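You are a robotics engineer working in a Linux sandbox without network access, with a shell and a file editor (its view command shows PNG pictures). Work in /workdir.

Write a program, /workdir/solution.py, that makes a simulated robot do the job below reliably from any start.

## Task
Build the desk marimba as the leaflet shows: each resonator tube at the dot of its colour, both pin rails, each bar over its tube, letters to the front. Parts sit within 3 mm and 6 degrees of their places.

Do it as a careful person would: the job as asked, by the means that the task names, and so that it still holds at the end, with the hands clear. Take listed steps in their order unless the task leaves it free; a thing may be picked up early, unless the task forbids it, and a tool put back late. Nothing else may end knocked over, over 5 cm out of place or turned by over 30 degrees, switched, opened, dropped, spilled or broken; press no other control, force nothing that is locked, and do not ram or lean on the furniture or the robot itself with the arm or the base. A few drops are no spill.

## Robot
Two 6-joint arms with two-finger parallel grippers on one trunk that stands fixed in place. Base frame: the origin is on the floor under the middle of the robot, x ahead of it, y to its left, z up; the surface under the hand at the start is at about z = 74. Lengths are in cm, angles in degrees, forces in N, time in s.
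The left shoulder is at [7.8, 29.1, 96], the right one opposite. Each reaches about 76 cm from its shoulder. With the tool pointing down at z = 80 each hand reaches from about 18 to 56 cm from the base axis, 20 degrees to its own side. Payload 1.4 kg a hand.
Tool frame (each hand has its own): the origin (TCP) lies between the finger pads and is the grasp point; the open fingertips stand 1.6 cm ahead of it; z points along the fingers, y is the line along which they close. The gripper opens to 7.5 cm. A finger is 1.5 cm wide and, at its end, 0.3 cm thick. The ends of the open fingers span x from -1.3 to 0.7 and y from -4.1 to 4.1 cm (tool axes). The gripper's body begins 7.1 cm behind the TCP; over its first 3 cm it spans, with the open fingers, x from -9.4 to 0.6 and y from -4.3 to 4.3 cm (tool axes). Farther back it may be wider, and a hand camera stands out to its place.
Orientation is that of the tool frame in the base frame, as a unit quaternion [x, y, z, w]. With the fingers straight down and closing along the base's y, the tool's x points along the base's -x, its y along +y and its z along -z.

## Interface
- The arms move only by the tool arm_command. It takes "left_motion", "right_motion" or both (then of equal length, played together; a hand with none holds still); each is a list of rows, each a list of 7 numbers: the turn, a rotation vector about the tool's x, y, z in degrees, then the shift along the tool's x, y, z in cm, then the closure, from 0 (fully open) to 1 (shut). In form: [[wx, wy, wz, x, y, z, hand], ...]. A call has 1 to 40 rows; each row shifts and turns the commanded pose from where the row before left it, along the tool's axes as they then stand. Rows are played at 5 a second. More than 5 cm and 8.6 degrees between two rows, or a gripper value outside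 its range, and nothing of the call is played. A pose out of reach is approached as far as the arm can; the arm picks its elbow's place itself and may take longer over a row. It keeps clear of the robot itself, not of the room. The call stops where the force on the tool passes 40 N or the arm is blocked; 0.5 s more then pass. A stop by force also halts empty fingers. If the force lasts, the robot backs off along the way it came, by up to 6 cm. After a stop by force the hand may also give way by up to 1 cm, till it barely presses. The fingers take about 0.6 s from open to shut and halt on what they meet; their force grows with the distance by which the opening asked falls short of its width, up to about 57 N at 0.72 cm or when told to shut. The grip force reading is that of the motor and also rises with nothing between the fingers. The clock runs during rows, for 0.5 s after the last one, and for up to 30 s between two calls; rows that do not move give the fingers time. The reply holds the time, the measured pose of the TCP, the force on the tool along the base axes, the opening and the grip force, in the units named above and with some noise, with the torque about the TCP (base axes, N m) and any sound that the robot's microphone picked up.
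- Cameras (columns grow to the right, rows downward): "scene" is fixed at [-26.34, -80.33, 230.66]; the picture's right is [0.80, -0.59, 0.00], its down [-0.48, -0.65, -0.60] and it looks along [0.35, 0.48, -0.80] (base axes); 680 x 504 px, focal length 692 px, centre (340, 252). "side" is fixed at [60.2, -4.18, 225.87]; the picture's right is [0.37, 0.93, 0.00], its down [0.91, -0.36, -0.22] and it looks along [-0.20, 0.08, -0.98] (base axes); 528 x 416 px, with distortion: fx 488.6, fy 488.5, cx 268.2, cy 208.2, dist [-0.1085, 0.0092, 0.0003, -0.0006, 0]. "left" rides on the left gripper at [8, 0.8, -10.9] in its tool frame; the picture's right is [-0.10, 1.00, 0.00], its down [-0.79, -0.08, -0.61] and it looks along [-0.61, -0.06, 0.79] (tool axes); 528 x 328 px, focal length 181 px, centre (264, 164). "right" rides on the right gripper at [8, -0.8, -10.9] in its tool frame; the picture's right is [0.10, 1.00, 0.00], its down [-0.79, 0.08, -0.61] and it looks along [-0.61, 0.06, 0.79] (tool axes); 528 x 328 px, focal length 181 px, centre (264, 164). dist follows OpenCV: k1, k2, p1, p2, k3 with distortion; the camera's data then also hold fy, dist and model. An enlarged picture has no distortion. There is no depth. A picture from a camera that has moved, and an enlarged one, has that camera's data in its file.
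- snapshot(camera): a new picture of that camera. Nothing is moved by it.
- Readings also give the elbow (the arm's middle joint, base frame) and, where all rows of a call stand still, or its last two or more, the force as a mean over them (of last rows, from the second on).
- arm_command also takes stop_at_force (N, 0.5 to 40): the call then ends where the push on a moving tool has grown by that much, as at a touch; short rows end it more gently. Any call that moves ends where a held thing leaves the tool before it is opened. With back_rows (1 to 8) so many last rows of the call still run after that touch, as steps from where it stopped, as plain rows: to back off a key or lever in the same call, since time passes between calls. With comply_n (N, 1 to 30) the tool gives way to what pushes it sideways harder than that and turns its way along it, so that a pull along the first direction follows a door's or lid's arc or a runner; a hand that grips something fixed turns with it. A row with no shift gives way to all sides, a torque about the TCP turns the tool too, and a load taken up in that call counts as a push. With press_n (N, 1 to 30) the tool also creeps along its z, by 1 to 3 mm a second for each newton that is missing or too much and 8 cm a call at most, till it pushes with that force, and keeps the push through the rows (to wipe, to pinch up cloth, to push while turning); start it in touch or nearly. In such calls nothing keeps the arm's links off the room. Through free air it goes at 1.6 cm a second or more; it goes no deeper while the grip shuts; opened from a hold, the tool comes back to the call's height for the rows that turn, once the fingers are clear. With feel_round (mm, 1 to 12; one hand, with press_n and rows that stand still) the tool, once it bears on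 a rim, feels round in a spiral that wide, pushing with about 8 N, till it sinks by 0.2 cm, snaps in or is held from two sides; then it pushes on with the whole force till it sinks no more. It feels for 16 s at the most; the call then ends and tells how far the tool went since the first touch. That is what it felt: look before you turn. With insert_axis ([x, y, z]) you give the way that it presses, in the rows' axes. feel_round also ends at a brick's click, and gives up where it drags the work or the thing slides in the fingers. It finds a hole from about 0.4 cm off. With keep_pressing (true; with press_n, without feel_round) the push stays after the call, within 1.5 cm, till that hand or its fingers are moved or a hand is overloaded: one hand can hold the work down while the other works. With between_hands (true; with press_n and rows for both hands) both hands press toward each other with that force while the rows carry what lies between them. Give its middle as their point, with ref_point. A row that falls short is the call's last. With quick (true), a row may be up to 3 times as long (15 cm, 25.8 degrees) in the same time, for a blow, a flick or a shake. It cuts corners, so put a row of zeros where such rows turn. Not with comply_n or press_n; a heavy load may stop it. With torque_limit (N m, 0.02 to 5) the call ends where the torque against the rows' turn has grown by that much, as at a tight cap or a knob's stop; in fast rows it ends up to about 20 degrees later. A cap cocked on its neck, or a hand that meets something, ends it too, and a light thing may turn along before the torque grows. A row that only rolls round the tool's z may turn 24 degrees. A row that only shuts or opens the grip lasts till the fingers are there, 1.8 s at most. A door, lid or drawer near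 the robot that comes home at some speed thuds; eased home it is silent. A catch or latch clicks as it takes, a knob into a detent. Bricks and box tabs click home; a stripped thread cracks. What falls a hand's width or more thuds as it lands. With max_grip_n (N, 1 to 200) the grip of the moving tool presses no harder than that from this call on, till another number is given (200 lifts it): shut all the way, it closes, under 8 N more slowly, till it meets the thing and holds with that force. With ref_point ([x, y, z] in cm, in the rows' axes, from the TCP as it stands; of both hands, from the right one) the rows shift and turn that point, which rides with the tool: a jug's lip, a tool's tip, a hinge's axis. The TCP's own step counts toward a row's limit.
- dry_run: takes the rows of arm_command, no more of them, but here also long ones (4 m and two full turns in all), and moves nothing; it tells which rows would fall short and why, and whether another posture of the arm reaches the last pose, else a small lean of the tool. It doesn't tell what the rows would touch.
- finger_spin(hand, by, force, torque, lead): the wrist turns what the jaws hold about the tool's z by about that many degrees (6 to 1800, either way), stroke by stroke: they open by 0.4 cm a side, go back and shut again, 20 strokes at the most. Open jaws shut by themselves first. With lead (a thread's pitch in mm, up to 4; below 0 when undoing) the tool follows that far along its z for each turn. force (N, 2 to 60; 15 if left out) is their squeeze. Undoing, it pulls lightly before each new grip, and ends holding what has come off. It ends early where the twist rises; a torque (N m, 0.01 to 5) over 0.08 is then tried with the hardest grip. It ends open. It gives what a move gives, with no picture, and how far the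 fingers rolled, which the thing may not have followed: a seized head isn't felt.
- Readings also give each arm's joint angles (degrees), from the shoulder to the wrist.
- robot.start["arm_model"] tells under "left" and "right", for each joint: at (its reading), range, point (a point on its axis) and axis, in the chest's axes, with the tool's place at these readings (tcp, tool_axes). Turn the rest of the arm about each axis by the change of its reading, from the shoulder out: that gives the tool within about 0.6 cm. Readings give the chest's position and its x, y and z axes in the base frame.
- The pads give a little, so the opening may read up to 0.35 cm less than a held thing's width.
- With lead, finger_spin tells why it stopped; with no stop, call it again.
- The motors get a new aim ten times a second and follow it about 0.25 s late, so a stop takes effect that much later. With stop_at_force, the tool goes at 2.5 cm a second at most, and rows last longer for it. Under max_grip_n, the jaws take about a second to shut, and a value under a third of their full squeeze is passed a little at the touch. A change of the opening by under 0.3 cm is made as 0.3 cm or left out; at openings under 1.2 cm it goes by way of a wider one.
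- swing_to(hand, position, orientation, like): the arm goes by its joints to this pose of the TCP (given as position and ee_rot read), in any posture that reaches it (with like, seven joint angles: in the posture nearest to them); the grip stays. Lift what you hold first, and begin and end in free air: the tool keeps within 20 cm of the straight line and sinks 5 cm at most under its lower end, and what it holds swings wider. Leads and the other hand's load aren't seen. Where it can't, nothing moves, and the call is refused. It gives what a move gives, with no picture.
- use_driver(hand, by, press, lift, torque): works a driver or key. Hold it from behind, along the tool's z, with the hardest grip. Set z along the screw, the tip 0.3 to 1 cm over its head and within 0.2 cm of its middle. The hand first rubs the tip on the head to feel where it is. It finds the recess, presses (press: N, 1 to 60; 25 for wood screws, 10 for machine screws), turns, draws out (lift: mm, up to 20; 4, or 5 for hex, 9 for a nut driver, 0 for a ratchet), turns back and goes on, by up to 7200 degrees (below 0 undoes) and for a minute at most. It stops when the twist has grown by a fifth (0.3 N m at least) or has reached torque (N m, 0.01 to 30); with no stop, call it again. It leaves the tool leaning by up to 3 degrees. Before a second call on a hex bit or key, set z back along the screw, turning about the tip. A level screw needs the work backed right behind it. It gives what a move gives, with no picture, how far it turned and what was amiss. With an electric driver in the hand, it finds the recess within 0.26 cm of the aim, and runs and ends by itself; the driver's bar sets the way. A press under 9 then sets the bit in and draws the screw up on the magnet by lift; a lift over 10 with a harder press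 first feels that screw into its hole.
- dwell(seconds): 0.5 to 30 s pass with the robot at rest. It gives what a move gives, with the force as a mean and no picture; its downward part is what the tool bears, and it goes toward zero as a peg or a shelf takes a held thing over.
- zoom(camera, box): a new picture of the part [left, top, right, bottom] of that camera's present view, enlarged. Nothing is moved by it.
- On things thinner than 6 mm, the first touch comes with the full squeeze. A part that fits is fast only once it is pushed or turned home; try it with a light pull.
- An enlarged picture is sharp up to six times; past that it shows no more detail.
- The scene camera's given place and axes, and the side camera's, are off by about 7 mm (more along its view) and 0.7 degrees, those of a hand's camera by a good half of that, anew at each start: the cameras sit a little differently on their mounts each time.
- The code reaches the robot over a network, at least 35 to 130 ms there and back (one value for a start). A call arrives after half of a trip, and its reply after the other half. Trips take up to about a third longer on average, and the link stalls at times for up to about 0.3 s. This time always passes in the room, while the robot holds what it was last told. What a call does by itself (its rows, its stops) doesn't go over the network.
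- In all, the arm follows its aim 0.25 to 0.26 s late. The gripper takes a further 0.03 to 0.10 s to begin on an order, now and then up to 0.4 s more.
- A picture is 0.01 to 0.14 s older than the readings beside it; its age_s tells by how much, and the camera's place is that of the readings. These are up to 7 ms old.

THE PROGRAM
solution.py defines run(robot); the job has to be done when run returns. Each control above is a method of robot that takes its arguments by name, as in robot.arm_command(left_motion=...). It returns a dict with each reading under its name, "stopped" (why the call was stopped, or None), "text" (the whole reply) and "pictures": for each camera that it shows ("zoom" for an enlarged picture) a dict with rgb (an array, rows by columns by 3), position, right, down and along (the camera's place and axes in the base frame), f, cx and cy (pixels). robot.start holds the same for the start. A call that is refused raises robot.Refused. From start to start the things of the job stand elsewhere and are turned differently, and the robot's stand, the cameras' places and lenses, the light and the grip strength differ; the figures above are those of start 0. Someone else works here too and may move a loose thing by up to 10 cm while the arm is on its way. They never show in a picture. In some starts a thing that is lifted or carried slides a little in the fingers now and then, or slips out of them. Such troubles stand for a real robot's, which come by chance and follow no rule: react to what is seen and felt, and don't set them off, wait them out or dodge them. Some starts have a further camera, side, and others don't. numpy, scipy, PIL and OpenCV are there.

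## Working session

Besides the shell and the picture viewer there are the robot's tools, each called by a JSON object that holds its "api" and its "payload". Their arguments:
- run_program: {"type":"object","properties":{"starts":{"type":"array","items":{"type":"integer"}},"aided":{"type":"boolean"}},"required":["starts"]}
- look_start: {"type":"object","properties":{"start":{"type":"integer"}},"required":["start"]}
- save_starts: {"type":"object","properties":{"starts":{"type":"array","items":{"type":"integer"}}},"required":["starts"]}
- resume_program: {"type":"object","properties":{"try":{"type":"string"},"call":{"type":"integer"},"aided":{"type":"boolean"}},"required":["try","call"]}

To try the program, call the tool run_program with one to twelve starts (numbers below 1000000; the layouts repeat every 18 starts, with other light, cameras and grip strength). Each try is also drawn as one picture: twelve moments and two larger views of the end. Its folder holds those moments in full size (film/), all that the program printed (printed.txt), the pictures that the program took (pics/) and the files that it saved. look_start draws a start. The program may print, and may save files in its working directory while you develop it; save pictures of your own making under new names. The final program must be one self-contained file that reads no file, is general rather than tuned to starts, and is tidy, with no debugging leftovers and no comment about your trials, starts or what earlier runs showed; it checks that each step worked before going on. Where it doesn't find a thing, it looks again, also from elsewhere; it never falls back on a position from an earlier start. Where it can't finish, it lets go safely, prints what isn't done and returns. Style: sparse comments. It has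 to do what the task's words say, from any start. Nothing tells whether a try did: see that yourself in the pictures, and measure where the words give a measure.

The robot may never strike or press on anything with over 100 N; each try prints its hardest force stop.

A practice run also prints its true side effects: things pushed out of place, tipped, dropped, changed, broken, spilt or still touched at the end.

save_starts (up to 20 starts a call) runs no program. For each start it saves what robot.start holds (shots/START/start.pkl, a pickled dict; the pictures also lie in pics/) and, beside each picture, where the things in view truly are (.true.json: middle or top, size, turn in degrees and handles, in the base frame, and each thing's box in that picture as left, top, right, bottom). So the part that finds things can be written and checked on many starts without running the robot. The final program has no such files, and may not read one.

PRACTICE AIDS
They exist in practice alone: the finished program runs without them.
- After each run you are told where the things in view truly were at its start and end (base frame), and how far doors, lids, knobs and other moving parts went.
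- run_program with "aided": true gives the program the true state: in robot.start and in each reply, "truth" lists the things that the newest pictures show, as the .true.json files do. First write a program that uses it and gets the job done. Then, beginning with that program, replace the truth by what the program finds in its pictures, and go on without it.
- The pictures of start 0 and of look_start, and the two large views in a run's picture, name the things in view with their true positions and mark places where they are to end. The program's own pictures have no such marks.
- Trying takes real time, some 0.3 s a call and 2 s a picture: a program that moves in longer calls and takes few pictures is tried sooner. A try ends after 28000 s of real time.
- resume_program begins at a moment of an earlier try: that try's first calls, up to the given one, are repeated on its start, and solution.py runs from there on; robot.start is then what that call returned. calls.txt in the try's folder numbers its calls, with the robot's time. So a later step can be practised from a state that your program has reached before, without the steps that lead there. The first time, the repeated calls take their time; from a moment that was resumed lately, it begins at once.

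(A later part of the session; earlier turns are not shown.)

```bash
cd /workdir; cat src/h_job.py
```

```text
# ---------------------------------------------------------------- the job

# Places to look from, for the left hand: x, y, z, yaw and tilt.
LOOKOUTS = [(26, 38, 98, 0, 0), (26, 12, 98, 0, 0), (41, 37, 97, 0, 8), (30, 22, 94, -80, 10),
            (24, 36, 95, 0, -12), (40, 14, 97, -20, 12), (36, 30, 96, 50, 10), (48, 30, 94, -15, 15)]
SWIVEL_GRIP = 6


def close_ups(part):
    return HALVES if isinstance(part, Rail) else [MIDDLE]


class Job:
    def __init__(self, robot):
        self.desk = Desk()
        self.arms = [Arm(robot, hand) for hand in HANDS]
        self.mishaps = (Setback, robot.Refused, np.linalg.LinAlgError)
        self.lookouts = [(arm, rigid(pointing(SIDE[arm.hand] * yaw, tilt), (x, SIDE[arm.hand] * y, z)))
                         for x, y, z, yaw, tilt in LOOKOUTS for arm in self.arms]
        self.tried, self.sought, self.source = set(), Counter(), None

    def park(self, arm):
        if norm(arm.pose[:3, 3] - arm.home[:3, 3]) > 3:
            try:
                arm.travel(arm.home, self.desk.ceiling)
            except Setback:
                if arm.pose[2, 3] < self.desk.ceiling:
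                    raise
                arm.swing_home()

    def go_over(self, arm, target):
        for other in self.arms:
            if other is not arm:
                self.park(other)
        arm.travel(target, self.desk.ceiling)

    def search(self, wanted, fallen=False, least=0):
        """Looks from one place after another until all the wanted bodies are seen; returns the others.

        Places near where a body was come first, unless it has been sought from there before.
        """
        first = wanted[0]
        order = [i for i, (arm, _) in enumerate(self.lookouts) if not arm.held]
        if first.pose is not None:
            aims = [apply(place, (-6, 0, 20)) - first.centre for _, place in self.lookouts]
            order.sort(key=lambda i: norm(aims[i][:2]) + 8 * self.sought[first, i] ** 2)
        for count, i in enumerate(order):
            if not wanted and count >= least:
                break
            arm, place = self.lookouts[i]
            self.sought[first, i] += 1
            try:
                self.go_over(arm, place)
            except Setback as setback:
                print(f"While looking round: {setback}")
                self.park(arm)
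            if arm.opening < FULL_GAP:
                arm.open_to(FULL_GAP)
            seen = self.desk.observe(arm, arm.look(WHOLE, *HALVES), wanted, fallen)
            wanted = [body for body in wanted if body not in seen]
        return wanted

    def survey(self):
        desk = self.desk
        for arm in self.arms:
            arm.calibrate()
        if desk.frame in self.search([desk.frame, *desk.parts], least=6):
            raise Setback("the frame was not found")
        corners = np.vstack([apply(body.pose, body.shell) for body in desk.known()])
        desk.area = cv2.convexHull(corners[:, :2].astype(np.float32))[:, 0]
        sideways = corners[:, 1]
        middles = desk.frame.pose[1, 3], sideways.mean(), (sideways.min() + sideways.max()) / 2
        desk.wall = np.median(middles) + DESK_WIDTH / 2
        log_map(self)  #dbg

    def sees(self, arm, body, crop=WHOLE):
        """Looks for the body from where the hand is, and once more in more detail if need be."""
        looks = [crop], [WHOLE, MIDDLE, FINGERTIPS]
        return any(body in self.desk.observe(arm, arm.look(*crops), [body]) for crops in looks)

    def opening_for(self, part, tool):
        """The widest opening that leaves the fingers as much room outside as inside."""
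        for extra in (2.4, 1.8, 1.3, 0.9, 0.6):
            if self.desk.room(apply(tool, gripper(part.width + extra)), part).min() > 0.4 * extra:
                return min(part.width + extra, FULL_GAP)
        return part.width + 0.35

    def vantage(self, arm, part, tool, height):
        """A pose over the tool pose or, if the robot's base plate hides the part from there, farther out."""
        over = arm.over(tool, height)
        poses = np.array([shifted(over, (out, 0, 0)) for out in np.arange(0, 14, 0.1)])
        first = np.argmax(np.minimum(sight_room(poses, tool[:3, 3] - 3 * UP), 0.8))
        pose = poses[first]
        while first and self.desk.room(apply(pose, arm.outside), part).min() < min(0.03 * first, 0.7):
            pose = raised(pose, 0.3)
        return arm.within_reach(pose, 0) if first else over

    def pick(self, arm, route, grasp):
        """Takes the part; returns False if it lies so differently that the grasp must be chosen anew."""
        part, planned = route.part, route.part.pose @ grasp
        self.go_over(arm, self.vantage(arm, part, planned, 8))
        for crop, height in ((WHOLE, 4.0), (WHOLE, 1.7), *3 * [(MIDDLE, 1.7)]):
            if not self.sees(arm, part, crop):
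                raise Setback(f"the {part.name} is not where it was")
            poses = part.pose @ part.lie.spins
            part.pose = poses[np.argmax((poses @ grasp)[:, :3, 1] @ planned[:3, 1])]
            target = part.pose @ grasp
            change = inverse(planned) @ target
            off = (self.vantage(arm, part, target, 1.7) - arm.pose)[:3, 3]
            log("  pick", height, "off", off, turn_of(inverse(arm.pose) @ target), "change", change[:3, 3], turn_of(change))  #dbg
            if (norm(change[:3, 3]) > 3.5 or norm(turn_of(change)) > 12
                    or not np.isfinite(route.strain(arm, target, 1.5))):
                return False
            above = (arm.pose - target)[2, 3]
            heights = np.linspace(above, height, 2 + int(above / 4))
            if norm(off * (1, 1, 0.4)) < 0.35:
                break
            arm.opening = max(self.opening_for(part, target), part.width + 0.8)
            way = [self.vantage(arm, part, target, h) for h in heights]
            arm.follow(way, 2)
            if (arm.pose - way[-1])[2, 3] > 1.5:
                raise Setback(f"something is in the way to the {part.name}")
        if norm((target - arm.pose)[:2, 3]) > 0.4:
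            arm.follow([arm.over(target, h) for h in heights], 1.2)
        if norm((arm.over(target, 1.7) - arm.pose)[:3, 3]) > 1.2:
            raise Setback(f"the hand did not get over the {part.name}")
        free = arm.force
        arm.follow([arm.over(target, 1.4), target], 1)
        if abs(arm.pose[2, 3] - target[2, 3]) > 0.1 and norm(arm.force - free) < 7:
            arm.follow([target], 1)
        log("  at", (target - arm.pose)[:3, 3], arm.force)  #dbg
        if norm((target - arm.pose)[:3, 3]) > 0.7:
            raise Setback(f"the fingers did not get round the {part.name}")
        arm.shut()
        log("  gap", arm.gap, arm.force)  #dbg
        if not -0.9 < arm.gap - part.width < 0.6:
            raise Setback(f"the fingers missed the {part.name}")
        arm.held, arm.grip, self.source = part, inverse(arm.pose) @ part.pose, part.pose
        arm.grip[1, 3] = inverse(grasp)[1, 3]
        self.lift(arm)
        return True

    def lift(self, arm):
        """Draws the held part out from under the robot's plate if need be, lifts it and sees how it is held."""
        part, start = arm.held, arm.pose
        top = arm.over(start, 3)
        arm.follow([raised(top, -2.8), top] if top[0, 3] > start[0, 3] + 0.2 else [top], 1.5)
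        if sight_room(arm.pose, arm.pose[:3, 3] - 3 * UP) < 0.8:
            arm.travel(arm.pose, self.desk.ceiling)
        for search in (0.6, 1.2):
            if self.check_grip(arm, arm.look(*close_ups(part)), (6, 3, 2, 0.15, 0.4, 0.4), search):
                return
        raise Setback(f"the {part.name} is not held as it should be")

    def check_grip(self, arm, views, loose, search):
        part = arm.held
        found = self.desk.refit(views, part, arm.pose @ arm.grip, loose, search)
        d = inverse(arm.pose @ arm.grip) @ found.pose  #dbg
        log("   grip %.2f/%d" % (found.quality, found.count), turn_of(d), d[:3, 3])  #dbg
        seen = found.quality > 0.5 or isinstance(part, Tube) and found.score > 0
        if seen:
            part.pose, arm.grip = found.pose, inverse(arm.pose) @ found.pose
        return seen

    def release(self, arm):
        part = arm.held
        arm.open_to(self.opening_for(part, arm.pose))
        arm.follow([raised(arm.pose, 2), arm.over(arm.pose, 5)], 1.5)

    def put_down(self, arm, rest, tip=0):
        """Sets the held part on the table, tipped at first by so much; returns whether it is seen there."""
        def way():
            return rest @ (lowering(part, tip, inverse(arm.grip)) if tip else [inverse(arm.grip)])

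        part = arm.held
        self.go_over(arm, way()[0])
        for height in (2.0, 0.0):
            views = arm.look(WHOLE)
            self.desk.observe(arm, views)
            guard = {} if self.check_grip(arm, views, (6, 2, 2, 0.1, 0.5, 0.5), 0.8) else {"stop_at_force": 15}
            first, *onward = way()
            down = [arm.over(first, h) for h in np.linspace((arm.pose - first)[2, 3], height, 3)]
            if onward and not height:
                arm.shut(SWIVEL_GRIP)
                down += onward
            arm.follow(down, 0.8 + height, **guard)
        log("  put", show(part.pose), arm.force)  #dbg
        self.release(arm)
        part.pose = rest
        return part in self.desk.observe(arm, arm.look(WHOLE), [part])

    def offsets(self, arm, seat):
        """Looks; returns how far each foot of the held part is from its seat, in the frame's axes."""
        desk, part = self.desk, arm.held
        views = arm.look(*close_ups(part))
        if not (self.check_grip(arm, views, (2, 0.5, 0.5, 0.04, 0.2, 0.2), 0.4)
                or self.check_grip(arm, views, (12, 2, 2, 0.1, 1, 1), 1.4)):
            raise Setback(f"the {part.name} has shifted in the fingers")
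        found = desk.refit(views, desk.frame, desk.frame.pose, (1, 1, 1, 0.3, 0.3, 0.3), 0.5)
        if found.quality < GOOD:
            found = desk.track(views, desk.frame) or desk.detect(views, desk.frame) or found
        if found.quality < 0.55:
            raise Setback("the frame is out of sight")
        desk.move(desk.frame, found.pose)
        off = apply(inverse(found.pose) @ part.pose, part.feet) - apply(seat, part.feet)
        log("  offsets %.2f/%d" % (found.quality, found.count), *(off - part.entry * UP), turn_of(inverse(seat) @ inverse(found.pose) @ part.pose), arm.force)  #dbg
        return off

    def insert(self, arm, goal):
        """Lowers the held part into its seat by sight; where it meets something, it lifts and aims anew."""
        desk, part = self.desk, arm.held
        seat = inverse(desk.frame.pose) @ goal
        self.go_over(arm, raised(goal, part.entry + 3) @ inverse(arm.grip))
        if not self.sees(arm, desk.frame):
            raise Setback("the frame is not where it was")

        nudges = [np.zeros(2), np.zeros(2), *ring(0, 0, 0, 1.3 * part.play, 4)[[0, 2, 1, 3], :2]]
        aim, height, waits, free = part.entry + 1.3, np.inf, 0, arm.force[2]
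        for _ in range(50):
            target = desk.frame.pose @ shifted(seat, (*nudges[0], aim)) @ inverse(arm.grip)
            if arm.margin(target) < -2:
                raise Setback(f"the place of the {part.name} is out of reach")
            if aim > part.entry:
                arm.settle(target, apply(arm.grip, part.feet), 0.8 * part.play if aim < part.entry + 0.5 else 0.5)
            else:
                arm.follow([target], 0.7)
            grip, off = arm.grip, self.offsets(arm, seat)
            last, height, push = height, off[:, 2].max(), arm.force[2] - free
            lagging = height > aim + 0.45 and (push > 4 or height > last - 0.3)
            blocked = aim < part.entry and (push > 9 or lagging or norm(turn_of(inverse(grip) @ arm.grip)) > 3.5)
            if height < (min(1.6, part.entry - 0.8) if blocked else 0.35):
                return self.release(arm)
            if blocked:
                log("  BLOCKED")  #dbg
                arm.follow([arm.within_reach(raised(arm.pose, 1.0 + height - aim), -2)], 1.2)
                aim, waits = height + 0.35 if height < part.entry - 1 else part.entry + 0.3, 0
                if len(nudges) == 1:
                    break
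                nudges.pop(0)
            elif aim > part.entry and waits < 4 and (height > part.entry + 0.7
                                                     or norm(off[:, :2] - nudges[0]).max() > part.play):
                aim, waits = part.entry + 0.3, waits + 1
            else:
                aim = max(0.1, height - (1.0 if height > part.entry - 0.6 else 1.6))
        raise Setback(f"the {part.name} does not go in")

    def inspect(self, arm, parts, *crops):
        """Sees which of the parts sit in their places."""
        views = arm.look(*crops)
        found = self.desk.track(views, self.desk.frame) or self.desk.detect(views, self.desk.frame)
        if found:
            self.desk.move(self.desk.frame, found.pose)
            for part in parts:
                sits = self.desk.sits(views, part)
                part.seated = part.seated if sits is None else sits
            self.desk.move(self.desk.frame, grounded(found.pose, found.spread))

    def review(self, parts):
        """Inspects the parts from in front of the whole frame, and those that seem amiss from close by."""
        def look_at(spot, some, back, height, *crops):
            arm = self.arms[int(spot[1] < 0)]
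            yaw = wrap(2 * heading(self.desk.frame.pose[:3, 1])) / 2
            self.go_over(arm, rigid(pointing(yaw, 16), apply(planar(*spot, TABLE, yaw), (-back, 0, height))))
            arm.open_to(FULL_GAP)
            self.inspect(arm, some, WHOLE, *crops)

        look_at(self.desk.frame.pose[:2, 3], parts, 7, 25, *HALVES)
        for part in parts:
            if not part.seated:
                look_at((self.desk.frame.pose @ part.seat)[:2, 3], [part], -2, 17, *close_ups(part))

    def withdraw(self, arm):
        """Ends a failed step with the hand empty and clear."""
        for attempt in range(4):
            try:
                if arm.held and attempt < 3:
                    arm.travel(arm.pose, self.desk.ceiling)
                    route = Route(self.desk, self.arms, arm.held, arm.held.lie)
                    stop = None if attempt else route.best_stop(arm)[0]
                    self.put_down(arm, self.source if stop is None else stop)
                elif arm.opening == 0:
                    arm.open_to(arm.gap + 0.8)
                return arm.travel(arm.pose, self.desk.ceiling)
            except self.mishaps as mishap:
                print(f"While letting go: {mishap}")

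    def fit_part(self, part):
        used, setbacks, lost = [], 0, part.pose is None or part in self.tried
        self.tried.add(part)
        for _ in range(16):
            arm = None
            try:
                if lost and part.pose is not None and self.desk.near_seat(part):
                    self.review([part])
                if part.seated or setbacks > 4 or lost and self.search([part], fallen=True):
                    return
                route, arm, part.pose, grasp = plan(self.desk, self.arms, part, used)
                used.append((arm, part.pose @ grasp))
                lost = False
                if not self.pick(arm, route, grasp):
                    continue
                goal = route.goal(arm)
                if goal.final and not part.lie.then:
                    self.insert(arm, goal.pose)
                    self.inspect(arm, [part], *close_ups(part))
                    lost = not part.seated
                else:
                    lost = not self.put_down(arm, goal.pose, goal.tip) or goal.final
            except self.mishaps as mishap:
                print(f"{part.name}: {mishap}")
                if arm:
                    self.withdraw(arm)
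                elif lost:
                    return
                setbacks, lost = setbacks + 1, True

    def steps(self):
        """The leaflet's steps. Of the rails, which are alike, the farther one goes first and to the farther place."""
        desk = self.desk
        yield desk.tubes
        rails = sorted(desk.rails, key=lambda rail: -(desk.frame.pose @ rail.seat)[0, 3])
        poses = sorted((rail.pose for rail in rails), key=lambda pose: 0 if pose is None else -pose[0, 3])
        rails[0].pose, rails[1].pose = poses
        for rail in rails:
            if rail.pose is not None:
                rail.find_lie()
        yield rails
        yield desk.bars

    def build(self):
        self.survey()
        for step in self.steps():
            if step[0].name.split()[1] not in KINDS: continue  #dbg
            for _ in range(3):
                for part in step:
                    if not part.seated:
                        log("=====", part.name)  #dbg
                        self.fit_part(part)
                        log("=====", part.name, "seated" if part.seated else "FAILED")  #dbg
                self.review([part for part in step if part.seated])
                if all(part.seated for part in step):
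                    break
                if GO_ON: break  #dbg
            else:
                raise Setback("a step of the leaflet could not be finished")

    def finish(self):
        for arm in sorted(self.arms, key=lambda arm: not arm.held):
            try:
                if arm.opening == 0:
                    self.withdraw(arm)
                self.park(arm)
            except Exception as error:
                print(f"The {arm.hand} hand is not parked: {error}")


def run(robot):
    job = Job(robot)
    try:
        job.build()
    except Exception as error:
        print(f"Stopped: {error}")
        log(traceback.format_exc())  #dbg
    job.finish()
    undone = [part.name for part in job.desk.parts if not part.seated]
    print("Not in place: " + ", ".join(undone) if undone else "The marimba is built.")
```

```bash
cd /workdir; cat src/f_desk.py; diff -r /tmp/src_024 src
```

```text
# ---------------------------------------------------------------- what is where

RESTING = [0, 1, 5]
DESK_WIDTH = 117.0
GOOD = 0.74
ROBOT = [box(BLACK, 0, 0, *2 * BASE_PLATE[1, :2], *BASE_PLATE[:, 2])], np.eye(4)


def clearance(solid, points):
    """Distance of points from a solid and from the space under it."""
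    flat = np.abs(points[..., :2] - (solid.x, solid.y))
    side = norm(flat) - solid.half[0] if solid.round else norm(np.maximum(flat - solid.half, 0))
    return np.hypot(np.maximum(side, 0), np.maximum(points[..., 2] - solid.high, 0))


def off_table(pose):
    """Tilt about x and y, and height over the table."""
    return np.r_[np.degrees(np.cross(UP, pose[:3, 2]))[:2], pose[2, 3] - TABLE]


def level_error(fits, pivot, doubt):
    """Tilt about the pivot and height by which things that stand on the table seem to be off it."""
    error = np.zeros(3)
    for slack in (30, 10, 3, 1, 1):
        lhs, rhs = np.diag(1 / np.square(doubt)), np.zeros(3)
        for found in fits:
            if lean(found.pose) < 15:
                x, y, _ = np.radians(found.pose[:3, 3] - pivot)
                rows = np.array([(1, 0, 0), (0, 1, 0), (y, -x, 1)])
                weight = np.linalg.inv(found.spread[np.ix_(RESTING, RESTING)] + np.diag((0.1, 0.1, 0.006)))
                off = off_table(found.pose) - rows @ error
                weight /= (1 + off @ weight @ off / (12 * slack ** 2)) ** 2
                lhs, rhs = lhs + rows.T @ weight @ rows, rhs + rows.T @ weight @ off_table(found.pose)
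        error = np.linalg.solve(lhs, rhs)
    return error


def grounded(pose, spread, rest=np.eye(4)):
    """The likeliest pose at rest on the table, unless the thing plainly lies higher or otherwise."""
    base, lever = pose @ inverse(rest), np.eye(6)
    lever[3:, :3] = np.radians(np.cross(np.eye(3), (base - pose)[:3, 3])).T
    spread = lever @ spread @ lever.T
    off, doubt = off_table(base), spread[np.ix_(RESTING, RESTING)]
    if lean(base) > 20 or off[2] > -0.3 and off @ np.linalg.solve(doubt + np.diag((2, 2, 0.05)), off) > 14:
        return pose
    change = -spread[:, RESTING] @ np.linalg.solve(doubt + np.diag((0.02, 0.02, 0.001)), off)
    return planar(*(base[:2, 3] + change[3:5]), TABLE, heading(base[:3, 0]) + change[2]) @ rest


def best_of(fits):
    return max(filter(None, fits), key=lambda found: found.quality * found.count ** 0.15, default=None)


def bare_ends(views, bar, pose):
    """For a bar that seems to lie face down: 1 if both ends are seen to be bare, -1 if one shows a dot, else 0."""
    bare = {}
    for view, side in itertools.product(views, (-1, 1)):
        dot, wood = (view.project(apply(pose, ring(0, side * (bar.high[1] - y), 0, 0.7, 10))) for y in (1.7, 4.2))
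        if view.sees(dot).all() and view.sees(wood).all():
            chroma, brightness = shade(np.median(view.rgb[view.cells(np.array([dot, wood]))], 1))
            bare[side] = abs(chroma[0] - chroma[1]) < 0.1 and brightness[0] < brightness[1] + 0.22
    return len(bare) // 2 if all(bare.values()) else -1


def streaks(views, tube, pose):
    """How streaky, like bare metal, the pictures are where the body of a tube seen from its side would be."""
    middles, shown = apply(pose, grid([0], [0], tube.entry - np.array([1, 1.35, 1.7]))), []
    for view in views:
        across = unit(np.cross(pose[:3, 2], (view.pose - pose)[:3, 3]))
        pixels = view.project(middles[:, None] + np.outer(np.linspace(-1.8, 1.8, 13), across))
        (chroma, brightness), seen = shade(view.colours(pixels)), view.sees(pixels)
        grey = np.maximum(abs(chroma[:, 1:]), abs(chroma[:, :-1])) < 0.08
        shown.extend((grey * np.tanh(abs(np.diff(brightness)) / 0.15))[seen[:, 1:] & seen[:, :-1]])
    return (sum(shown) + 2) / (len(shown) + 8)


class Desk:
    """The map of the kit, kept up from the hands' pictures."""

    def __init__(self):
        self.frame = Frame()
        self.tubes, self.rails, self.bars = [*map(Tube, range(8))], [Rail(1), Rail(-1)], [*map(Bar, range(8))]
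        self.parts = self.tubes + self.rails + self.bars
        self.area = self.wall = None

    def known(self, but=None):
        return [b for b in [self.frame, *self.parts] if b.pose is not None and b is not but]

    @property
    def ceiling(self):
        return TABLE + BOARD_TOP + PIN_TOP + (2 if any(rail.seated for rail in self.rails) else 1)

    def carried_by(self, body):
        return [part for part in self.parts if part.seated and body is self.frame]

    def move(self, body, pose):
        body.pose = pose
        for part in self.carried_by(body):
            part.pose = pose @ part.seat

    def near_seat(self, part):
        return norm((self.frame.pose @ part.seat - part.pose)[:2, 3]) < 3

    def room(self, points, but=None):
        """Free distance round points, up to 4 cm."""
        room = np.minimum(plate_room(points), np.minimum(self.wall - points[..., 1], 4))
        for body in self.known(but):
            shell = apply(body.pose, body.shell)
            low, high = shell.min(0) - 4, shell.max(0) + 4
            near = (points[..., 0] > low[0]) & (points[..., 1] > low[1]) & (points < high).all(-1)
            local = apply(inverse(body.pose), points[near])
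            if lean(body.pose) < 20:
                apart = np.min([clearance(s, local) for s in body.solids if s.high - s.low > 0.1], 0)
            else:
                apart = norm(local - np.clip(local, body.low, body.high))
            room[near] = np.minimum(room[near], apart)
        return room

    def supported(self, part, pose):
        shell = apply(pose, part.shell)
        return min(shell[:, 2].min() - TABLE, self.room(shell, part).min()) < 2.5

    def refit(self, views, body, pose, loose, search):
        carried = self.carried_by(body)
        bodies = [(body.solids, np.eye(4), 0)]
        bodies += [(part.solids, part.seat, 0 if part in self.rails else 0.1) for part in carried]
        others = [(other.solids, other.pose) for other in self.known(body)
                  if other not in carried and not body.coincides(pose, other)]
        found = fit(views, bodies, pose, loose, [*others, ROBOT], search)
        note_fit(views, body, [b[:2] for b in bodies], others, found)  #dbg
        return found

    def examine(self, views, body, guess, loose, search):
        """The body's fit near the guess, or None if it is not there."""
        found = self.refit(views, body, guess, loose, search)
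        doubtful = body in self.rails or body is self.frame and not (found.quality > GOOD and found.hues > 0)
        # Pins and holes fit just as well a station farther on; only the ends and the colours tell.
        for step in (-PITCH, PITCH) if doubtful and found.quality > 0.3 else ():
            for _ in STATIONS:
                other = self.refit(views, body, found.pose @ planar(step, 0, 0), loose, 0.4)
                if other.score < found.score + 6 + 0.01 * found.count:
                    break
                found = other
        to_eye = unit((views[0].pose - found.pose)[:3, 3])
        if body in self.tubes and 45 < lean(found.pose) < 135 and abs(found.pose[:3, 2] @ to_eye) < 0.4:
            flipped = found.pose @ rigid(turn(180, 0, 0), (2 * body.entry + COLLAR) * UP)
            if streaks(views, body, flipped) > 1.3 * streaks(views, body, found.pose):
                found = self.refit(views, body, flipped, loose, 0.4)
        if body in self.bars and lean(found.pose) > 90:
            found = found._replace(hues=bare_ends(views, body, found.pose) if found.quality > GOOD else -1)
        if found.quality > body.least_quality and any(body.coincides(found.pose, other) for other in self.known(body)):
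            if body in self.rails or lean(found.pose) > 90:
                return None
            found = self.refit(views, body, found.pose, loose, 0.4)
        there = found.quality > body.least_quality and found.count >= body.least_edges and found.hues >= 0
        return found if there else None

    def track(self, views, body):
        """The body's fit near where it was."""
        fits = []
        for yaw, search in ((0, 1.4), (5, 1.4), (-5, 1.4), (0, 2.8)):
            guess = turned(body.pose, turn(0, 0, yaw), views[0].pose[:3, 3])
            fits += filter(None, [self.examine(views, body, guess, (4, 4, 5, 1.5, 1.5, 1), search)])
            if fits and fits[-1].quality > GOOD:
                break
        return max(fits, key=lambda found: found.quality, default=None)

    def detect(self, views, body, fallen=False):
        """The body's best fit anywhere in view; a fallen one may lie on its side or on the frame."""
        def on_desk(points):
            if fallen:
                near = (points[:, 2] < TABLE + PLATE_TOP + 0.4) | (self.room(points - 2 * UP, body) < 4)
            else:
                near = body.pose is None or norm(points - body.centre) < 15 + norm(body.high)
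            return near & (points[:, 0] > 10) & (points[:, 0] < 75) & (norm(points - views[0].pose[:3, 3]) < 62)

        def credible(found):
            return (found.score > 0.7 * body.least_edges and (found.hues or body in self.rails)
                    and np.trace(found.spread[3:5, 3:5]) < 1 and found.pose[2, 3] > TABLE - 3
                    and (not fallen or self.supported(body, found.pose)))

        lies = [lie for lie in body.lies if fallen or not lie.then]
        heights = (0, PLATE_TOP + 0.5, BOARD_TOP + PIN_TOP - 1) if fallen else (0,)
        guesses = [pose for lie, height in itertools.product(lies, heights) for pose in candidates(
            views[0], body.solids, raised(lie.rest, TABLE + height), lie.key, on_desk, 6 if lie.then else 3)]
        for bar in [part for part in self.carried_by(body) if isinstance(part, Bar)][::3]:
            guesses += [pose @ inverse(bar.seat) for pose in candidates(
                views[0], bar.solids, planar(0, 0, TABLE + bar.seat[2, 3]), bar.lies[0].key, on_desk, 1)]
        loose = (15, 15, 15, 2, 2, 2) if fallen else (4, 4, 5, 2, 2, 1.5)
        fits = filter(None, (self.examine(views, body, guess, loose, 0.9) for guess in guesses))
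        return best_of(filter(credible, fits))

    def recover(self, views, part):
        """The best fit of a part that may have fallen."""
        kept = part.pose is not None and self.supported(part, part.pose) and self.track(views, part)
        return best_of([kept, self.detect(views, part), self.detect(views, part, fallen=True)])

    def sits(self, views, part):
        """Whether the part is in its seat, in views that the frame was just fitted to; None if it is hidden."""
        seat = self.frame.pose @ part.seat
        found = self.refit(views, part, seat, (1, 1, 0.3, 0.05, 0.05, 0.3), 0.5)
        marks = part.feet + part.solids[0].high * UP
        off = apply(found.pose, marks) - apply(seat, marks)
        log("  sits", part.name, "%.2f/%d" % (found.quality, found.count), found.hues, *off)  #dbg
        if 0 < found.count < part.least_edges:
            return None
        return bool(found.quality > 0.55 and found.hues >= 0 and norm(off).max() < 0.3)

    def observe(self, arm, views, wanted=(), fallen=False):
        """Updates the wanted bodies and those near the hand, levels the arm by them, returns those seen."""
        tcp = arm.pose[:3, 3]
        near = {}
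        for body in self.known(arm.held):
            shell = apply(body.pose, body.shell)
            if not body.seated and views[0].sees(views[0].project(shell)).mean() > 0.3:
                near[body] = norm(shell - tcp).min()
        reach = 20 + 0.6 * (tcp[2] - TABLE)
        bodies = [*wanted, *(body for body in sorted(near, key=near.get)[:6] if near[body] < reach)]
        bodies += [rail for rail in self.rails if rail in near and set(wanted) & set(self.rails)]
        fits = {}
        lost = [body for body in wanted if fallen and body is not self.frame]
        for body in sorted(dict.fromkeys(bodies), key=lambda body: body.pose is None or body in lost):
            if body in lost:
                found = self.recover(views, body)
            else:
                found = body.pose is not None and self.track(views, body) or self.detect(views, body)
            if found:
                fits[body] = found
                self.move(body, found.pose)
            else:  #dbg
                log("   missed", body.name)  #dbg
        error = level_error(fits.values(), tcp, (1.5, 1.5, 0.5) if len(arm.postures) > 2 else (4, 4, 1))
        mend = raised(turned(np.eye(4), turn(-error[0], -error[1], 0), tcp), -error[2])
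        if fits:
            arm.learn(-error)
        for view in views:
            view.pose = arm.pose @ arm.mount
        if arm.held:
            arm.held.pose = arm.pose @ arm.grip
        log("  observe", arm.hand, "level", error, *(f"| {b.name} {f.quality:.2f}/{f.count} {off_table(mend @ f.pose)}" for b, f in fits.items()))  #dbg
        for body, found in fits.items():
            body.pose = mend @ found.pose
            body.find_lie()
            self.move(body, grounded(body.pose, found.spread, body.lie.rest))
        return list(fits)


diff -r /tmp/src_024/b_parts.py src/b_parts.py
72c72
<     least_edges = 25
---
>     least_edges, least_quality = 25, 0.62
135c135,136
<     feet, play, least_edges = grid((-DOWEL_X, DOWEL_X), [0], [0]), 0.1, 70
---
>     feet, play = grid((-DOWEL_X, DOWEL_X), [0], [0]), 0.1
>     least_edges, least_quality = 150, 0.55
diff -r /tmp/src_024/c_vision.py src/c_vision.py
147c147,151
<         return like / (like.sum(0) + 1e-4)
---
>         shares = like / (like.sum(0) + 1e-4)
>         # In shadow, felt looks like the green paint, and both felt and wood get as dark as a hole.
>         shares[FELT] += shares[COLOURS.index("green")]
>         shares[[FELT, WOOD]] += 0.2 * shares[BORE]
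>         return shares
316c320
<     own = view.shares[list(groups)].sum(0)
---
>     own = np.minimum(view.shares[list(groups)].sum(0), 1)
diff -r /tmp/src_024/f_desk.py src/f_desk.py
5c5
< FAIR, GOOD = 0.62, 0.74
---
> GOOD = 0.74
151c151
<         if found.quality > FAIR and any(body.coincides(found.pose, other) for other in self.known(body)):
---
>         if found.quality > body.least_quality and any(body.coincides(found.pose, other) for other in self.known(body)):
155c155,156
<         return found if found.quality > FAIR and found.count >= body.least_edges and found.hues >= 0 else None
---
>         there = found.quality > body.least_quality and found.count >= body.least_edges and found.hues >= 0
>         return found if there else None
diff -r /tmp/src_024/h_job.py src/h_job.py
317,318c317,318
<     def build(self):
<         self.survey()
---
>     def steps(self):
>         """The leaflet's steps. Of the rails, which are alike, the farther one goes first and to the farther place."""
319a320
>         yield desk.tubes
321,323c322,332
<         if all(rail.pose is not None for rail in rails):
<             rails[0].pose, rails[1].pose = sorted((rail.pose for rail in rails), key=lambda pose: -pose[0, 3])
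<         for step in (desk.tubes, rails, desk.bars):
---
>         poses = sorted((rail.pose for rail in rails), key=lambda pose: 0 if pose is None else -pose[0, 3])
>         rails[0].pose, rails[1].pose = poses
>         for rail in rails:
>             if rail.pose is not None:
>                 rail.find_lie()
>         yield rails
>         yield desk.bars
> 
>     def build(self):
>         self.survey()
>         for step in self.steps():
```

```bash
cd /workdir; cat src/a_geometry.py src/b_parts.py src/g_plan.py
```

```text
"""Builds the desk marimba: tubes, then pin rails, then bars.

Parts are found by fitting 3-D models to the hand cameras' pictures. A held part and the frame
are fitted in the same pictures, so their relative pose does not depend on the arm's readings.
"""
import itertools
from collections import Counter, namedtuple
from functools import cached_property

import cv2
import numpy as np
from scipy.spatial.transform import Rotation

# ---------------------------------------------------------------- rigid poses

UP = np.array([0.0, 0.0, 1.0])
DOWNWARD = np.diag([-1.0, 1.0, -1.0])


def rigid(rot=np.eye(3), at=(0, 0, 0)):
    pose = np.eye(4)
    pose[:3, :3], pose[:3, 3] = rot, at
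    return pose


def turn(*degrees):
    return Rotation.from_rotvec(np.ravel(degrees), degrees=True).as_matrix()


def turn_of(rot):
    return Rotation.from_matrix(rot[:3, :3]).as_rotvec(degrees=True)


def pointing(yaw, tilt=0.0, roll=0.0):
    """Tool axes with the fingers down, tipped away from the hand's camera by tilt."""
    return Rotation.from_euler("ZXY", [yaw, roll, -tilt], degrees=True).as_matrix() @ DOWNWARD


def planar(x, y, z, yaw=0.0):
    return rigid(turn(0, 0, yaw), (x, y, z))


def inverse(pose):
    return rigid(pose[:3, :3].T, -pose[:3, :3].T @ pose[:3, 3])


def apply(pose, points):
    return np.asarray(points, float) @ pose[:3, :3].T + pose[:3, 3]


def carry(poses, points):
    """The points as each of the poses carries them."""
    return np.asarray(points) @ poses[:, :3, :3].transpose(0, 2, 1) + poses[:, None, :3, 3]


def shifted(pose, by):
    return rigid(pose[:3, :3], pose[:3, 3] + by)


def raised(pose, by):
    return shifted(pose, by * UP)


def turned(pose, rot, about):
    return rigid(rot @ pose[:3, :3], rot @ (pose[:3, 3] - about) + about)


def blend(a, b, share):
    rot = a[:3, :3] @ turn(share * turn_of(a[:3, :3].T @ b[:3, :3]))
    return rigid(rot, a[:3, 3] + share * (b[:3, 3] - a[:3, 3]))


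def norm(v):
    return np.linalg.norm(v, axis=-1)


def unit(v):
    return v / np.maximum(norm(v), 1e-9)[..., None]


def wrap(degrees):
    return (degrees + 180) % 360 - 180


def heading(v):
    return np.degrees(np.arctan2(v[1], v[0]))


def lean(pose):
    return np.degrees(np.arccos(np.clip(pose[2, 2], -1, 1)))


def ring(x, y, z, radius, count):
    a = (np.arange(count) + 0.5) * 2 * np.pi / count
    return np.stack([x + radius * np.cos(a), y + radius * np.sin(a), np.full(count, float(z))], 1)


def grid(xs, ys, zs):
    return np.array(list(itertools.product(xs, ys, zs)), float)


# ---------------------------------------------------------------- the kit

TABLE = 74.0
COLOURS = ("red", "orange", "yellow", "green", "teal", "blue", "purple", "pink")
GREY, BLACK, WOOD, ROSE, FELT, BRASS, METAL, BORE = range(8, 16)

# Per material: hue, saturation and log brightness against the table. Light hardly changes the hue.
HUE, SATURATION, BRIGHTNESS = np.array([
    (-28, 0.35, -0.7), (-5, 0.32, -0.45), (20, 0.29, -0.3), (90, 0.24, -0.85),
    (151, 0.25, -0.6), (-166, 0.29, -0.7), (-125, 0.19, -0.55), (-59, 0.145, -0.25),
    (0, 0, -0.05), (0, 0, -1.5), (5, 0.13, -0.5), (-14, 0.16, -1.05),
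    (116, 0.12, -0.95), (13, 0.30, -1.0), (0, 0, -0.7), (-14, 0.10, -2.0)], np.float32).T
HUE_AXIS = np.exp(1j * np.radians(HUE))
SPREADS = np.stack([0.022 + 0.15 * SATURATION, np.where(SATURATION, 0.009, 0.022), np.where(SATURATION, 0.65, 0.5)])
SPREADS[:, METAL], SPREADS[:, BORE] = (0.025, 0.025, 0.9), (0.08, 0.04, 0.6)
CONTRAST = ~np.eye(len(HUE), dtype=bool)
CONTRAST[[GREY, METAL, WOOD, BRASS], [METAL, GREY, BRASS, WOOD]] = False

PITCH = 4.1
STATIONS = (np.arange(8) - 3.5) * PITCH
PLATE_TOP, BOARD_TOP, DOWEL_TOP, DOWEL_X = 7.42, 8.0, 9.82, 17.6
COLLAR, FELT_TOP, PIN_TOP = 1.42, 1.62, 4.22
PAD = np.array([0.0, 0.0, 1.1])
TILTS = (-20, -10, 0, 10, 20, 27, 34)

Solid = namedtuple("Solid", "material x y half low high round taper holes lining")


def box(material, x, y, width, depth, low, high, holes=(), lining=BORE):
    return Solid(material, x, y, (width / 2, depth / 2), low, high, False, 0, holes, lining)


def rod(material, x, y, radius, low, high, holes=(), taper=0):
    return Solid(material, x, y, (radius, radius), low, high, True, taper, holes, METAL)


def peg(material, x, y, radius, low, high):
    return [rod(material, x, y, radius, low, high - 0.25), rod(material, x, y, radius, high - 0.25, high, taper=0.4)]


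def corners_of(solids):
    return np.vstack([grid((s.x - s.half[0], s.x + s.half[0]), (s.y - s.half[1], s.y + s.half[1]),
                           (s.low, s.high)) for s in solids])


class Lie:
    """A way in which a part rests on the table, with the grasps that suit it.

    It is found by its key material. The fingers close on its width at one of the holds, and spins are
    the turns that leave it alike. A fallen part is to be brought into the lie named then, and may
    touch down there tipped by one of the tips. Makeshifts only serve to get it out of a tight spot.
    """

    def __init__(self, key, width=0, holds=(), tilts=TILTS, yaws=(90, -90), rolls=(0,), spins=(0,),
                 rest=np.eye(4), then=None, tips=(0,)):
        self.key, self.width, self.rest, self.then, self.tips, self.makeshifts = key, width, rest, then, tips, []
        self.spins = np.array([planar(0, 0, 0, spin) for spin in spins])
        grasps, awkward = [], []
        for hold, yaw, tilt, roll in itertools.product(holds, yaws[:1] if 180 in spins else yaws, tilts, rolls):
            rot = rest[:3, :3].T @ pointing(yaw, tilt, roll)
            grasps.append(rigid(rot, hold - rot @ PAD + 0.01 * abs(roll) * UP))
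            awkward.append(((tilt - 8) / 25) ** 2 + (norm(hold[:2]) / 3.3) ** 2 + 0.4 * abs(roll))
        self.grasps, self.awkward = np.array(grasps), np.array(awkward) * (0.4 if then else 1)


class Body:
    """A piece of the kit; pose is where it was last seen.

    A part's seat is its place on the frame, entry the height over the seat at which it meets
    its hole or pins, feet the points that must then line up, and width what the fingers are to span.
    """
    least_edges, least_quality = 25, 0.62

    def __init__(self, name, solids):
        self.name, self.solids = name, solids
        self.low, self.high = corners_of(solids).min(0), corners_of(solids).max(0)
        self.shell = grid(*(np.linspace(a, b, 2 + int((b - a) / 2.5)) for a, b in zip(self.low, self.high)))
        self.pose, self.lie, self.width, self.seated = None, None, None, False

    @property
    def centre(self):
        return apply(self.pose, (self.low + self.high) / 2)

    def coincides(self, pose, other):
        """Whether another piece of its kind is on the map where this one would be in that pose."""
        middle = apply(inverse(pose), other.centre)
        return type(other) is type(self) and norm(middle - np.clip(middle, self.low, self.high)) < 0.4

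    def find_lie(self):
        spins = self.lies[0].spins
        fits = np.array([(self.pose @ spins)[:, 2, :3] @ lie.rest[2, :3] for lie in self.lies])
        lie, spin = np.unravel_index(fits.round(6).argmax(), fits.shape)
        self.lie, self.pose = self.lies[lie], self.pose @ spins[spin]


class Frame(Body):
    least_edges = 100

    def __init__(self):
        solids = [box(BLACK, 0, 0, 33.44, 6.76, PLATE_TOP - 0.5, PLATE_TOP,
                      [(x, 0, 1.58) for x in STATIONS], BLACK)]
        solids += [rod(k, x, -2.6, 0.56, PLATE_TOP, PLATE_TOP + 0.06) for k, x in enumerate(STATIONS)]
        solids += [box(WOOD, 0, y, 33.44, 0.9, 0.9, 3.2) for y in (-4.0, 4.0)]
        for x, depth, dowel in ((-DOWEL_X, 15.1, 5.8), (DOWEL_X, 11.8, 4.14)):
            solids.append(box(WOOD, x, 0, 1.76, depth, 0.4, BOARD_TOP))
            solids += [s for y in (-dowel, dowel) for s in peg(METAL, x, y, 0.3, BOARD_TOP, DOWEL_TOP)]
        super().__init__("frame", solids)
        self.lies = [Lie(key) for key in (0, 3, 5, 7, WOOD)]


class Tube(Body):
    feet, play = np.zeros((1, 3)), 0.08

    def __init__(self, k):
        height = (7.35, 6.5, 5.7, 5.3, 4.6, 4.0, 3.5, 3.3)[k]
        neck, bore = height - COLLAR, [(0, 0, 1.38)]
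        super().__init__(f"{COLOURS[k]} tube", [rod(k, 0, 0, 1.8, height - 0.09, height, bore, 0.7),
                                                rod(k, 0, 0, 1.8, neck, height - 0.09, bore),
                                                rod(METAL, 0, 0, 1.5, 0, neck)])
        self.seat, self.entry = planar(STATIONS[k], 0, PLATE_TOP - neck), neck
        hold, steep, spins = np.array([0, 0, height - 0.85]), (-42, -35, -28, *TILTS, 41, 47), range(0, 360, 15)
        upright = Lie(k, 3.6, [hold], spins=spins)
        lying = Lie(k, 3.6, [hold], steep, rest=rigid(turn(heading((0.3, neck)), 0, 0), 1.5 * UP),
                    then=upright, tips=(-8, 0, 8))
        across = Lie(k, 3.5, [hold + (0, 0.3, 0), 0.8 * UP], rest=lying.rest, then=lying)
        along = Lie(k, height + 0.2, [height / 2 * UP + (0, 0.4, 0)], yaws=(0, 180), rest=lying.rest, then=lying)
        lying.makeshifts = [lie for lie in (across, along) if lie.width < 7]
        inverted = Lie(k, 3.6, [hold - 0.3 * UP], steep, spins=spins, rest=rigid(turn(180, 0, 0), height * UP),
                       then=lying, tips=(-20, 0, 20))
        self.lies = upright, lying, inverted


class Rail(Body):
    """Held by two neighbouring pins, so that the camera sees both of its ends."""
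    feet, play = grid((-DOWEL_X, DOWEL_X), [0], [0]), 0.1
    least_edges, least_quality = 150, 0.55

    def __init__(self, side):
        solids = [box(WOOD, 0, 0, 37.0, 1.54, 0, 1.4, [(x, 0, 0.31) for x in self.feet[:, 0]]),
                  box(FELT, 0, 0, 32.7, 1.15, 1.4, FELT_TOP)]
        solids += [s for x in STATIONS for s in peg(BRASS, x, 0, 0.19, FELT_TOP, PIN_TOP)]
        super().__init__("rear rail" if side > 0 else "front rail", solids)
        self.seat, self.entry = planar(0, side * 4.968, BOARD_TOP, -side * 2.7), DOWEL_TOP - BOARD_TOP
        span, gaps, tilts = PITCH + 0.38, PITCH * np.arange(-2, 3), (-30, *TILTS, 41)
        upright = Lie(FELT, span, grid(gaps, [0], [2.8]), tilts, spins=(0, 180))
        self.lies = upright, Lie(WOOD, span, grid(gaps, [0.2], [3.45]), tilts,
                                 rest=rigid(turn(90, 0, 0), 0.77 * UP), then=upright, tips=(0, 18))


class Bar(Body):
    play = 0.12

    def __init__(self, k):
        length = 20.5 - 0.7 * k
        self.feet = grid([0], (-0.276 * length, 0.276 * length), [0])
        super().__init__(f"{COLOURS[k]} bar", [
            box(ROSE, 0, 0, 3.4, length, 0, 1.5, [(0, y, 0.3) for y in self.feet[:, 1]]),
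            rod(k, 0, 1.7 - length / 2, 1.07, 1.5, 1.51)])
        self.seat, self.entry = planar(STATIONS[k], 0, BOARD_TOP + FELT_TOP), PIN_TOP - FELT_TOP
        holds = grid([0], (1.9 - length / 2, -2.5, 0, 2.5, length / 2 - 1.9), [0.95])
        upright = Lie(k, 3.4, holds, rolls=(-10, 0, 10))
        self.lies = upright, Lie(ROSE, 3.4, holds[::4] - 0.3 * UP, (-28, *TILTS),
                                 rest=rigid(turn(180, 0, 0), 1.5 * UP), then=upright, tips=(-72, 72))
# ---------------------------------------------------------------- choosing grasps

EXTRA_STOP = 5.0


def elbow_room(desk, hand, part, tools, gap):
    """The hand's least clearance in each pose, as a multiple of how far off it may be there."""
    local = gripper(gap)
    points = carry(tools, local)
    table = 3 * (points[..., 2] - TABLE) - 0.6 * np.maximum(norm(local) - 3, 0)
    room = np.minimum(desk.room(points, part), table)
    motor = 1.5 * (desk.room(wrist_motor(hand, tools), part).min(1) - 2)
    plate = 0.3 + 1.5 * plate_room(carry(tools, gripper(FULL_GAP))).min(1)
    return np.min([(room / (0.1 + 0.06 * norm(local - PAD))).min(1), motor, plate], 0)


def free_places(desk, part, rest, headings, most):
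    """Poses among the kit in which the part can be put down to be taken anew, and their costs."""
    low, high = desk.area.min(0), desk.area.max(0)
    spots = [p for p in grid(np.arange(22, desk.frame.pose[0, 3], 3.5), np.arange(low[1], high[1], 6), [TABLE])
             if cv2.pointPolygonTest(desk.area, tuple(p[:2]), True) > 1]
    poses = np.array([planar(*spot, yaw) for spot in spots for yaw in headings]) @ rest
    points = carry(poses, part.shell[apply(rest, part.shell)[:, 2] < 0.5])
    room = np.min([desk.room(points, part), (high + 3 - points[..., :2]).min(-1),
                   (points[..., :2] - (BASE_PLATE[1, 0], low[1] - 3)).min(-1)], (0, 2))
    cost = 4 * (1 - room / 4) ** 2 + norm(poses[:, :2, 3] - (desk.frame.pose[:2, 3] - (18, 0))) / 25
    free = np.flatnonzero(room > 0.9)
    best = free[np.argsort(cost[free])[:most]]
    return poses[best], cost[best]


def tipped(part, lie, angle):
    """The part's pose, from its pose at rest, when it is tipped over one of its lower edges."""
    rot = turn(angle, 0, 0)
    return turned(np.eye(4), rot, part.shell[np.argmin(part.shell @ (lie.rest[2, :3] @ rot))])


def lowering(part, tip, grasp):
    """Tool poses about a righted part, from touching down to letting go.

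    A part that touches down steeply is laid flat over its lower edge while it swivels in the fingers.
    """
    first = tipped(part, part.lie.then, tip) @ grasp
    last, poses = rigid(pointing(heading(first[:3, 1]) - 90, 25)), [first]
    for share in np.linspace(0, 1, 13)[1:] if abs(tip) > 45 else ():
        rot = blend(first, last, share)[:3, :3]
        hold = apply(tipped(part, part.lie.then, tip * (1 - 0.98 * share)) @ grasp, PAD)
        poses.append(rigid(rot, hold - rot @ PAD))
    return np.array(poses)


Goal = namedtuple("Goal", "pose final tip")


class Route:
    """The cheapest way of a part, by either hand and with up to two stops on the table.

    It ends in the part's seat or, if the part has fallen over, where it is righted.
    A makeshift's way ends at a stop of the main route.
    """

    def __init__(self, desk, arms, part, lie, main=None):
        self.desk, self.arms, self.part, self.lie, self.main = desk, arms, part, lie, main

    def strain(self, arm, tools, rise):
        """How hard it is for the arm to come down to each tool pose from rise above it; inf if it can't."""
        shape, tools = tools.shape[:-2], tools.reshape(-1, 4, 4)
        cost = np.full(len(tools), np.inf)
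        index = np.flatnonzero((reach_margin(arm.hand, tools) > -10) & (SIDE[arm.hand] * tools[:, 1, 3] > -22))
        for chunk in np.array_split(index, 1 + len(index) // 1500) if len(index) else ():
            low = tools[chunk]
            margin = np.minimum(arm.margin(low), arm.margin(planar(0, 0, rise) @ low) + 2)
            chunk, low, margin = chunk[margin > 0], low[margin > 0], margin[margin > 0]
            room = elbow_room(self.desk, arm.hand, self.part, low, self.lie.width + 0.2)
            cost[chunk] = (6 * np.maximum(1 - margin / 15, 0) ** 2 + 7 * np.maximum(1 - room / 3, 0) ** 2
                           + np.where(room > 0.3, 0, np.where(room > 0, 15, np.inf))
                           + 2 * (sight_room(planar(0, 0, 2) @ low, low[:, :3, 3] - 3 * UP) < 0.8)
                           + (norm(joint_angles(arm.hand, low)[:, 4:]) / 130) ** 2)
        return cost.reshape(shape)

    def strains(self, poses):
        """By arm, pose, spin and grasp."""
        tools = (poses[:, None] @ self.lie.spins)[:, :, None] @ self.lie.grasps
        return np.array([self.strain(arm, tools, 3) for arm in self.arms])

    @cached_property
    def places_to_right(self):
        return free_places(self.desk, self.part, self.lie.then.rest, range(0, 360, 15), 1200)

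    @property
    def ends(self):
        if self.main:
            return self.main.stops[0], self.main.stops[1] + EXTRA_STOP
        if self.lie.then:
            return self.places_to_right
        return self.desk.frame.pose @ self.part.seat @ self.lie.spins, np.zeros(len(self.lie.spins))

    def end_strains(self, arm, grasps, slack):
        """By tip, end and grasp."""
        part, (ends, costs) = self.part, self.ends
        if not self.lie.then:
            return self.strain(arm, planar(0, 0, 0.5) @ ends[:, None] @ grasps, part.entry + slack)[None]
        table = np.zeros((len(self.lie.tips), len(ends), len(grasps)))
        for cost, tip in zip(table, self.lie.tips):
            way = np.stack([lowering(part, tip, grasp)[::4] for grasp in grasps], 1)
            for tools, rise in zip(way, (self.desk.ceiling - TABLE + 3, 3, 3, 9) if len(way) > 1 else (9,)):
                live = np.isfinite(cost)
                cost[live] = np.maximum(cost[live], self.strain(arm, (ends[:, None] @ tools)[live], rise))
            cost += costs[:, None] + abs(tip) / 10
        return table

    @cached_property
    def to_end(self):
        """By arm and grasp."""
        return np.array([self.end_strains(arm, self.lie.grasps, 2).min((0, 1), initial=np.inf)
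                         for arm in self.arms]) + self.lie.awkward

    @cached_property
    def stops(self):
        """The stops, the cost from each on, and by arm and grasp the cost by way of the best stop."""
        headings = range(0, 360 // len(self.lie.spins), 30)
        poses, cost = free_places(self.desk, self.part, self.lie.rest, headings, 40 + 15 * len(headings))
        there, rest = self.strains(poses).min(2), self.to_end
        for _ in range(2):
            onward = cost + EXTRA_STOP + (there + (self.lie.awkward + rest)[:, None]).min((0, 2))
            by_stop = (there + onward[:, None]).min(1, initial=np.inf)
            rest = np.minimum(self.to_end, by_stop)
        return poses, onward, by_stop

    def first_grasp(self, used):
        """The cost, the arm, the part's pose in the spin that suits it, and the grasp; used ones are shunned."""
        poses, grasps = self.part.pose @ self.lie.spins, self.lie.grasps
        here = self.strains(self.part.pose[None])[:, 0] + self.lie.awkward
        for arm, tool in used:
            unlike = norm((poses[:, None] @ grasps - tool) @ np.r_[CAMERA_BLOCK, 1])
            here[self.arms.index(arm)] += 4 * np.exp(-(unlike / 4) ** 2)
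        total = here + self.to_end[:, None]
        if total.min() > here.min() + self.to_end.min() + EXTRA_STOP:
            total = np.minimum(total, here + self.stops[2][:, None])
        arm, spin, grasp = np.unravel_index(total.argmin(), total.shape)
        return total.min(), self.arms[arm], poses[spin], grasps[grasp]

    def grasp_of(self, arm):
        """The grasp as it is seen, less what may be an error of sight, and how awkward it is."""
        grasp = inverse(arm.grip)
        apart = self.lie.grasps - grasp
        like = np.argmin(norm(apart @ np.r_[CAMERA_BLOCK, 1]) + norm(apart[:, :3, 3]))
        return shifted(grasp, apart[like, :3, 3].clip(-0.5, 0.5)), self.lie.awkward[like]

    def best_stop(self, arm):
        """The best stop for the part as the arm now holds it, if any, and the cost by way of it."""
        stops = self.stops[0][:, None] @ self.lie.spins
        cost = self.strain(arm, stops @ self.grasp_of(arm)[0], 3) + self.stops[1].clip(0, 99)[:, None]
        if not np.isfinite(cost).any():
            return None, np.inf
        return stops[np.unravel_index(cost.argmin(), cost.shape)], cost.min()

    def goal(self, arm):
        """Where the arm best takes the part as it now holds it."""
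        grasp, awkward = self.grasp_of(arm)
        direct = self.end_strains(arm, grasp[None], 1)[..., 0] + awkward - 2
        log("destination direct %.1f best %.1f" % (direct.min(), self.to_end.min()))  #dbg
        if direct.min() > self.to_end.min() + EXTRA_STOP:
            stop, cost = self.best_stop(arm)
            if cost < direct.min():
                return Goal(stop, False, 0)
        if not np.isfinite(direct.min()):
            raise Setback(f"the {self.part.name} cannot be taken anywhere as it is held")
        tip, end = np.unravel_index(direct.argmin(), direct.shape)
        return Goal(self.ends[0][end], True, self.lie.tips[tip] if self.lie.then else 0)


def plan(desk, arms, part, used):
    """The part's best route, and the arm, pose and grasp that it begins with."""
    main = Route(desk, arms, part, part.lie)
    routes = [main, *(Route(desk, arms, part, lie, main) for lie in part.lie.makeshifts)]
    starts = {route: route.first_grasp(used) for route in routes}
    route = min(routes, key=lambda route: starts[route][0])
    cost, arm, pose, grasp = starts[route]
    if not np.isfinite(cost):
        raise Setback(f"no way to take the {part.name} to its place")
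    part.width = route.lie.width
    log("plan", part.name, part.lies.index(part.lie), arm.hand, show(pose @ grasp), "makeshift", routes.index(route), "totals", np.array([s[0] for s in starts.values()]))  #dbg
    return route, arm, pose, grasp
```

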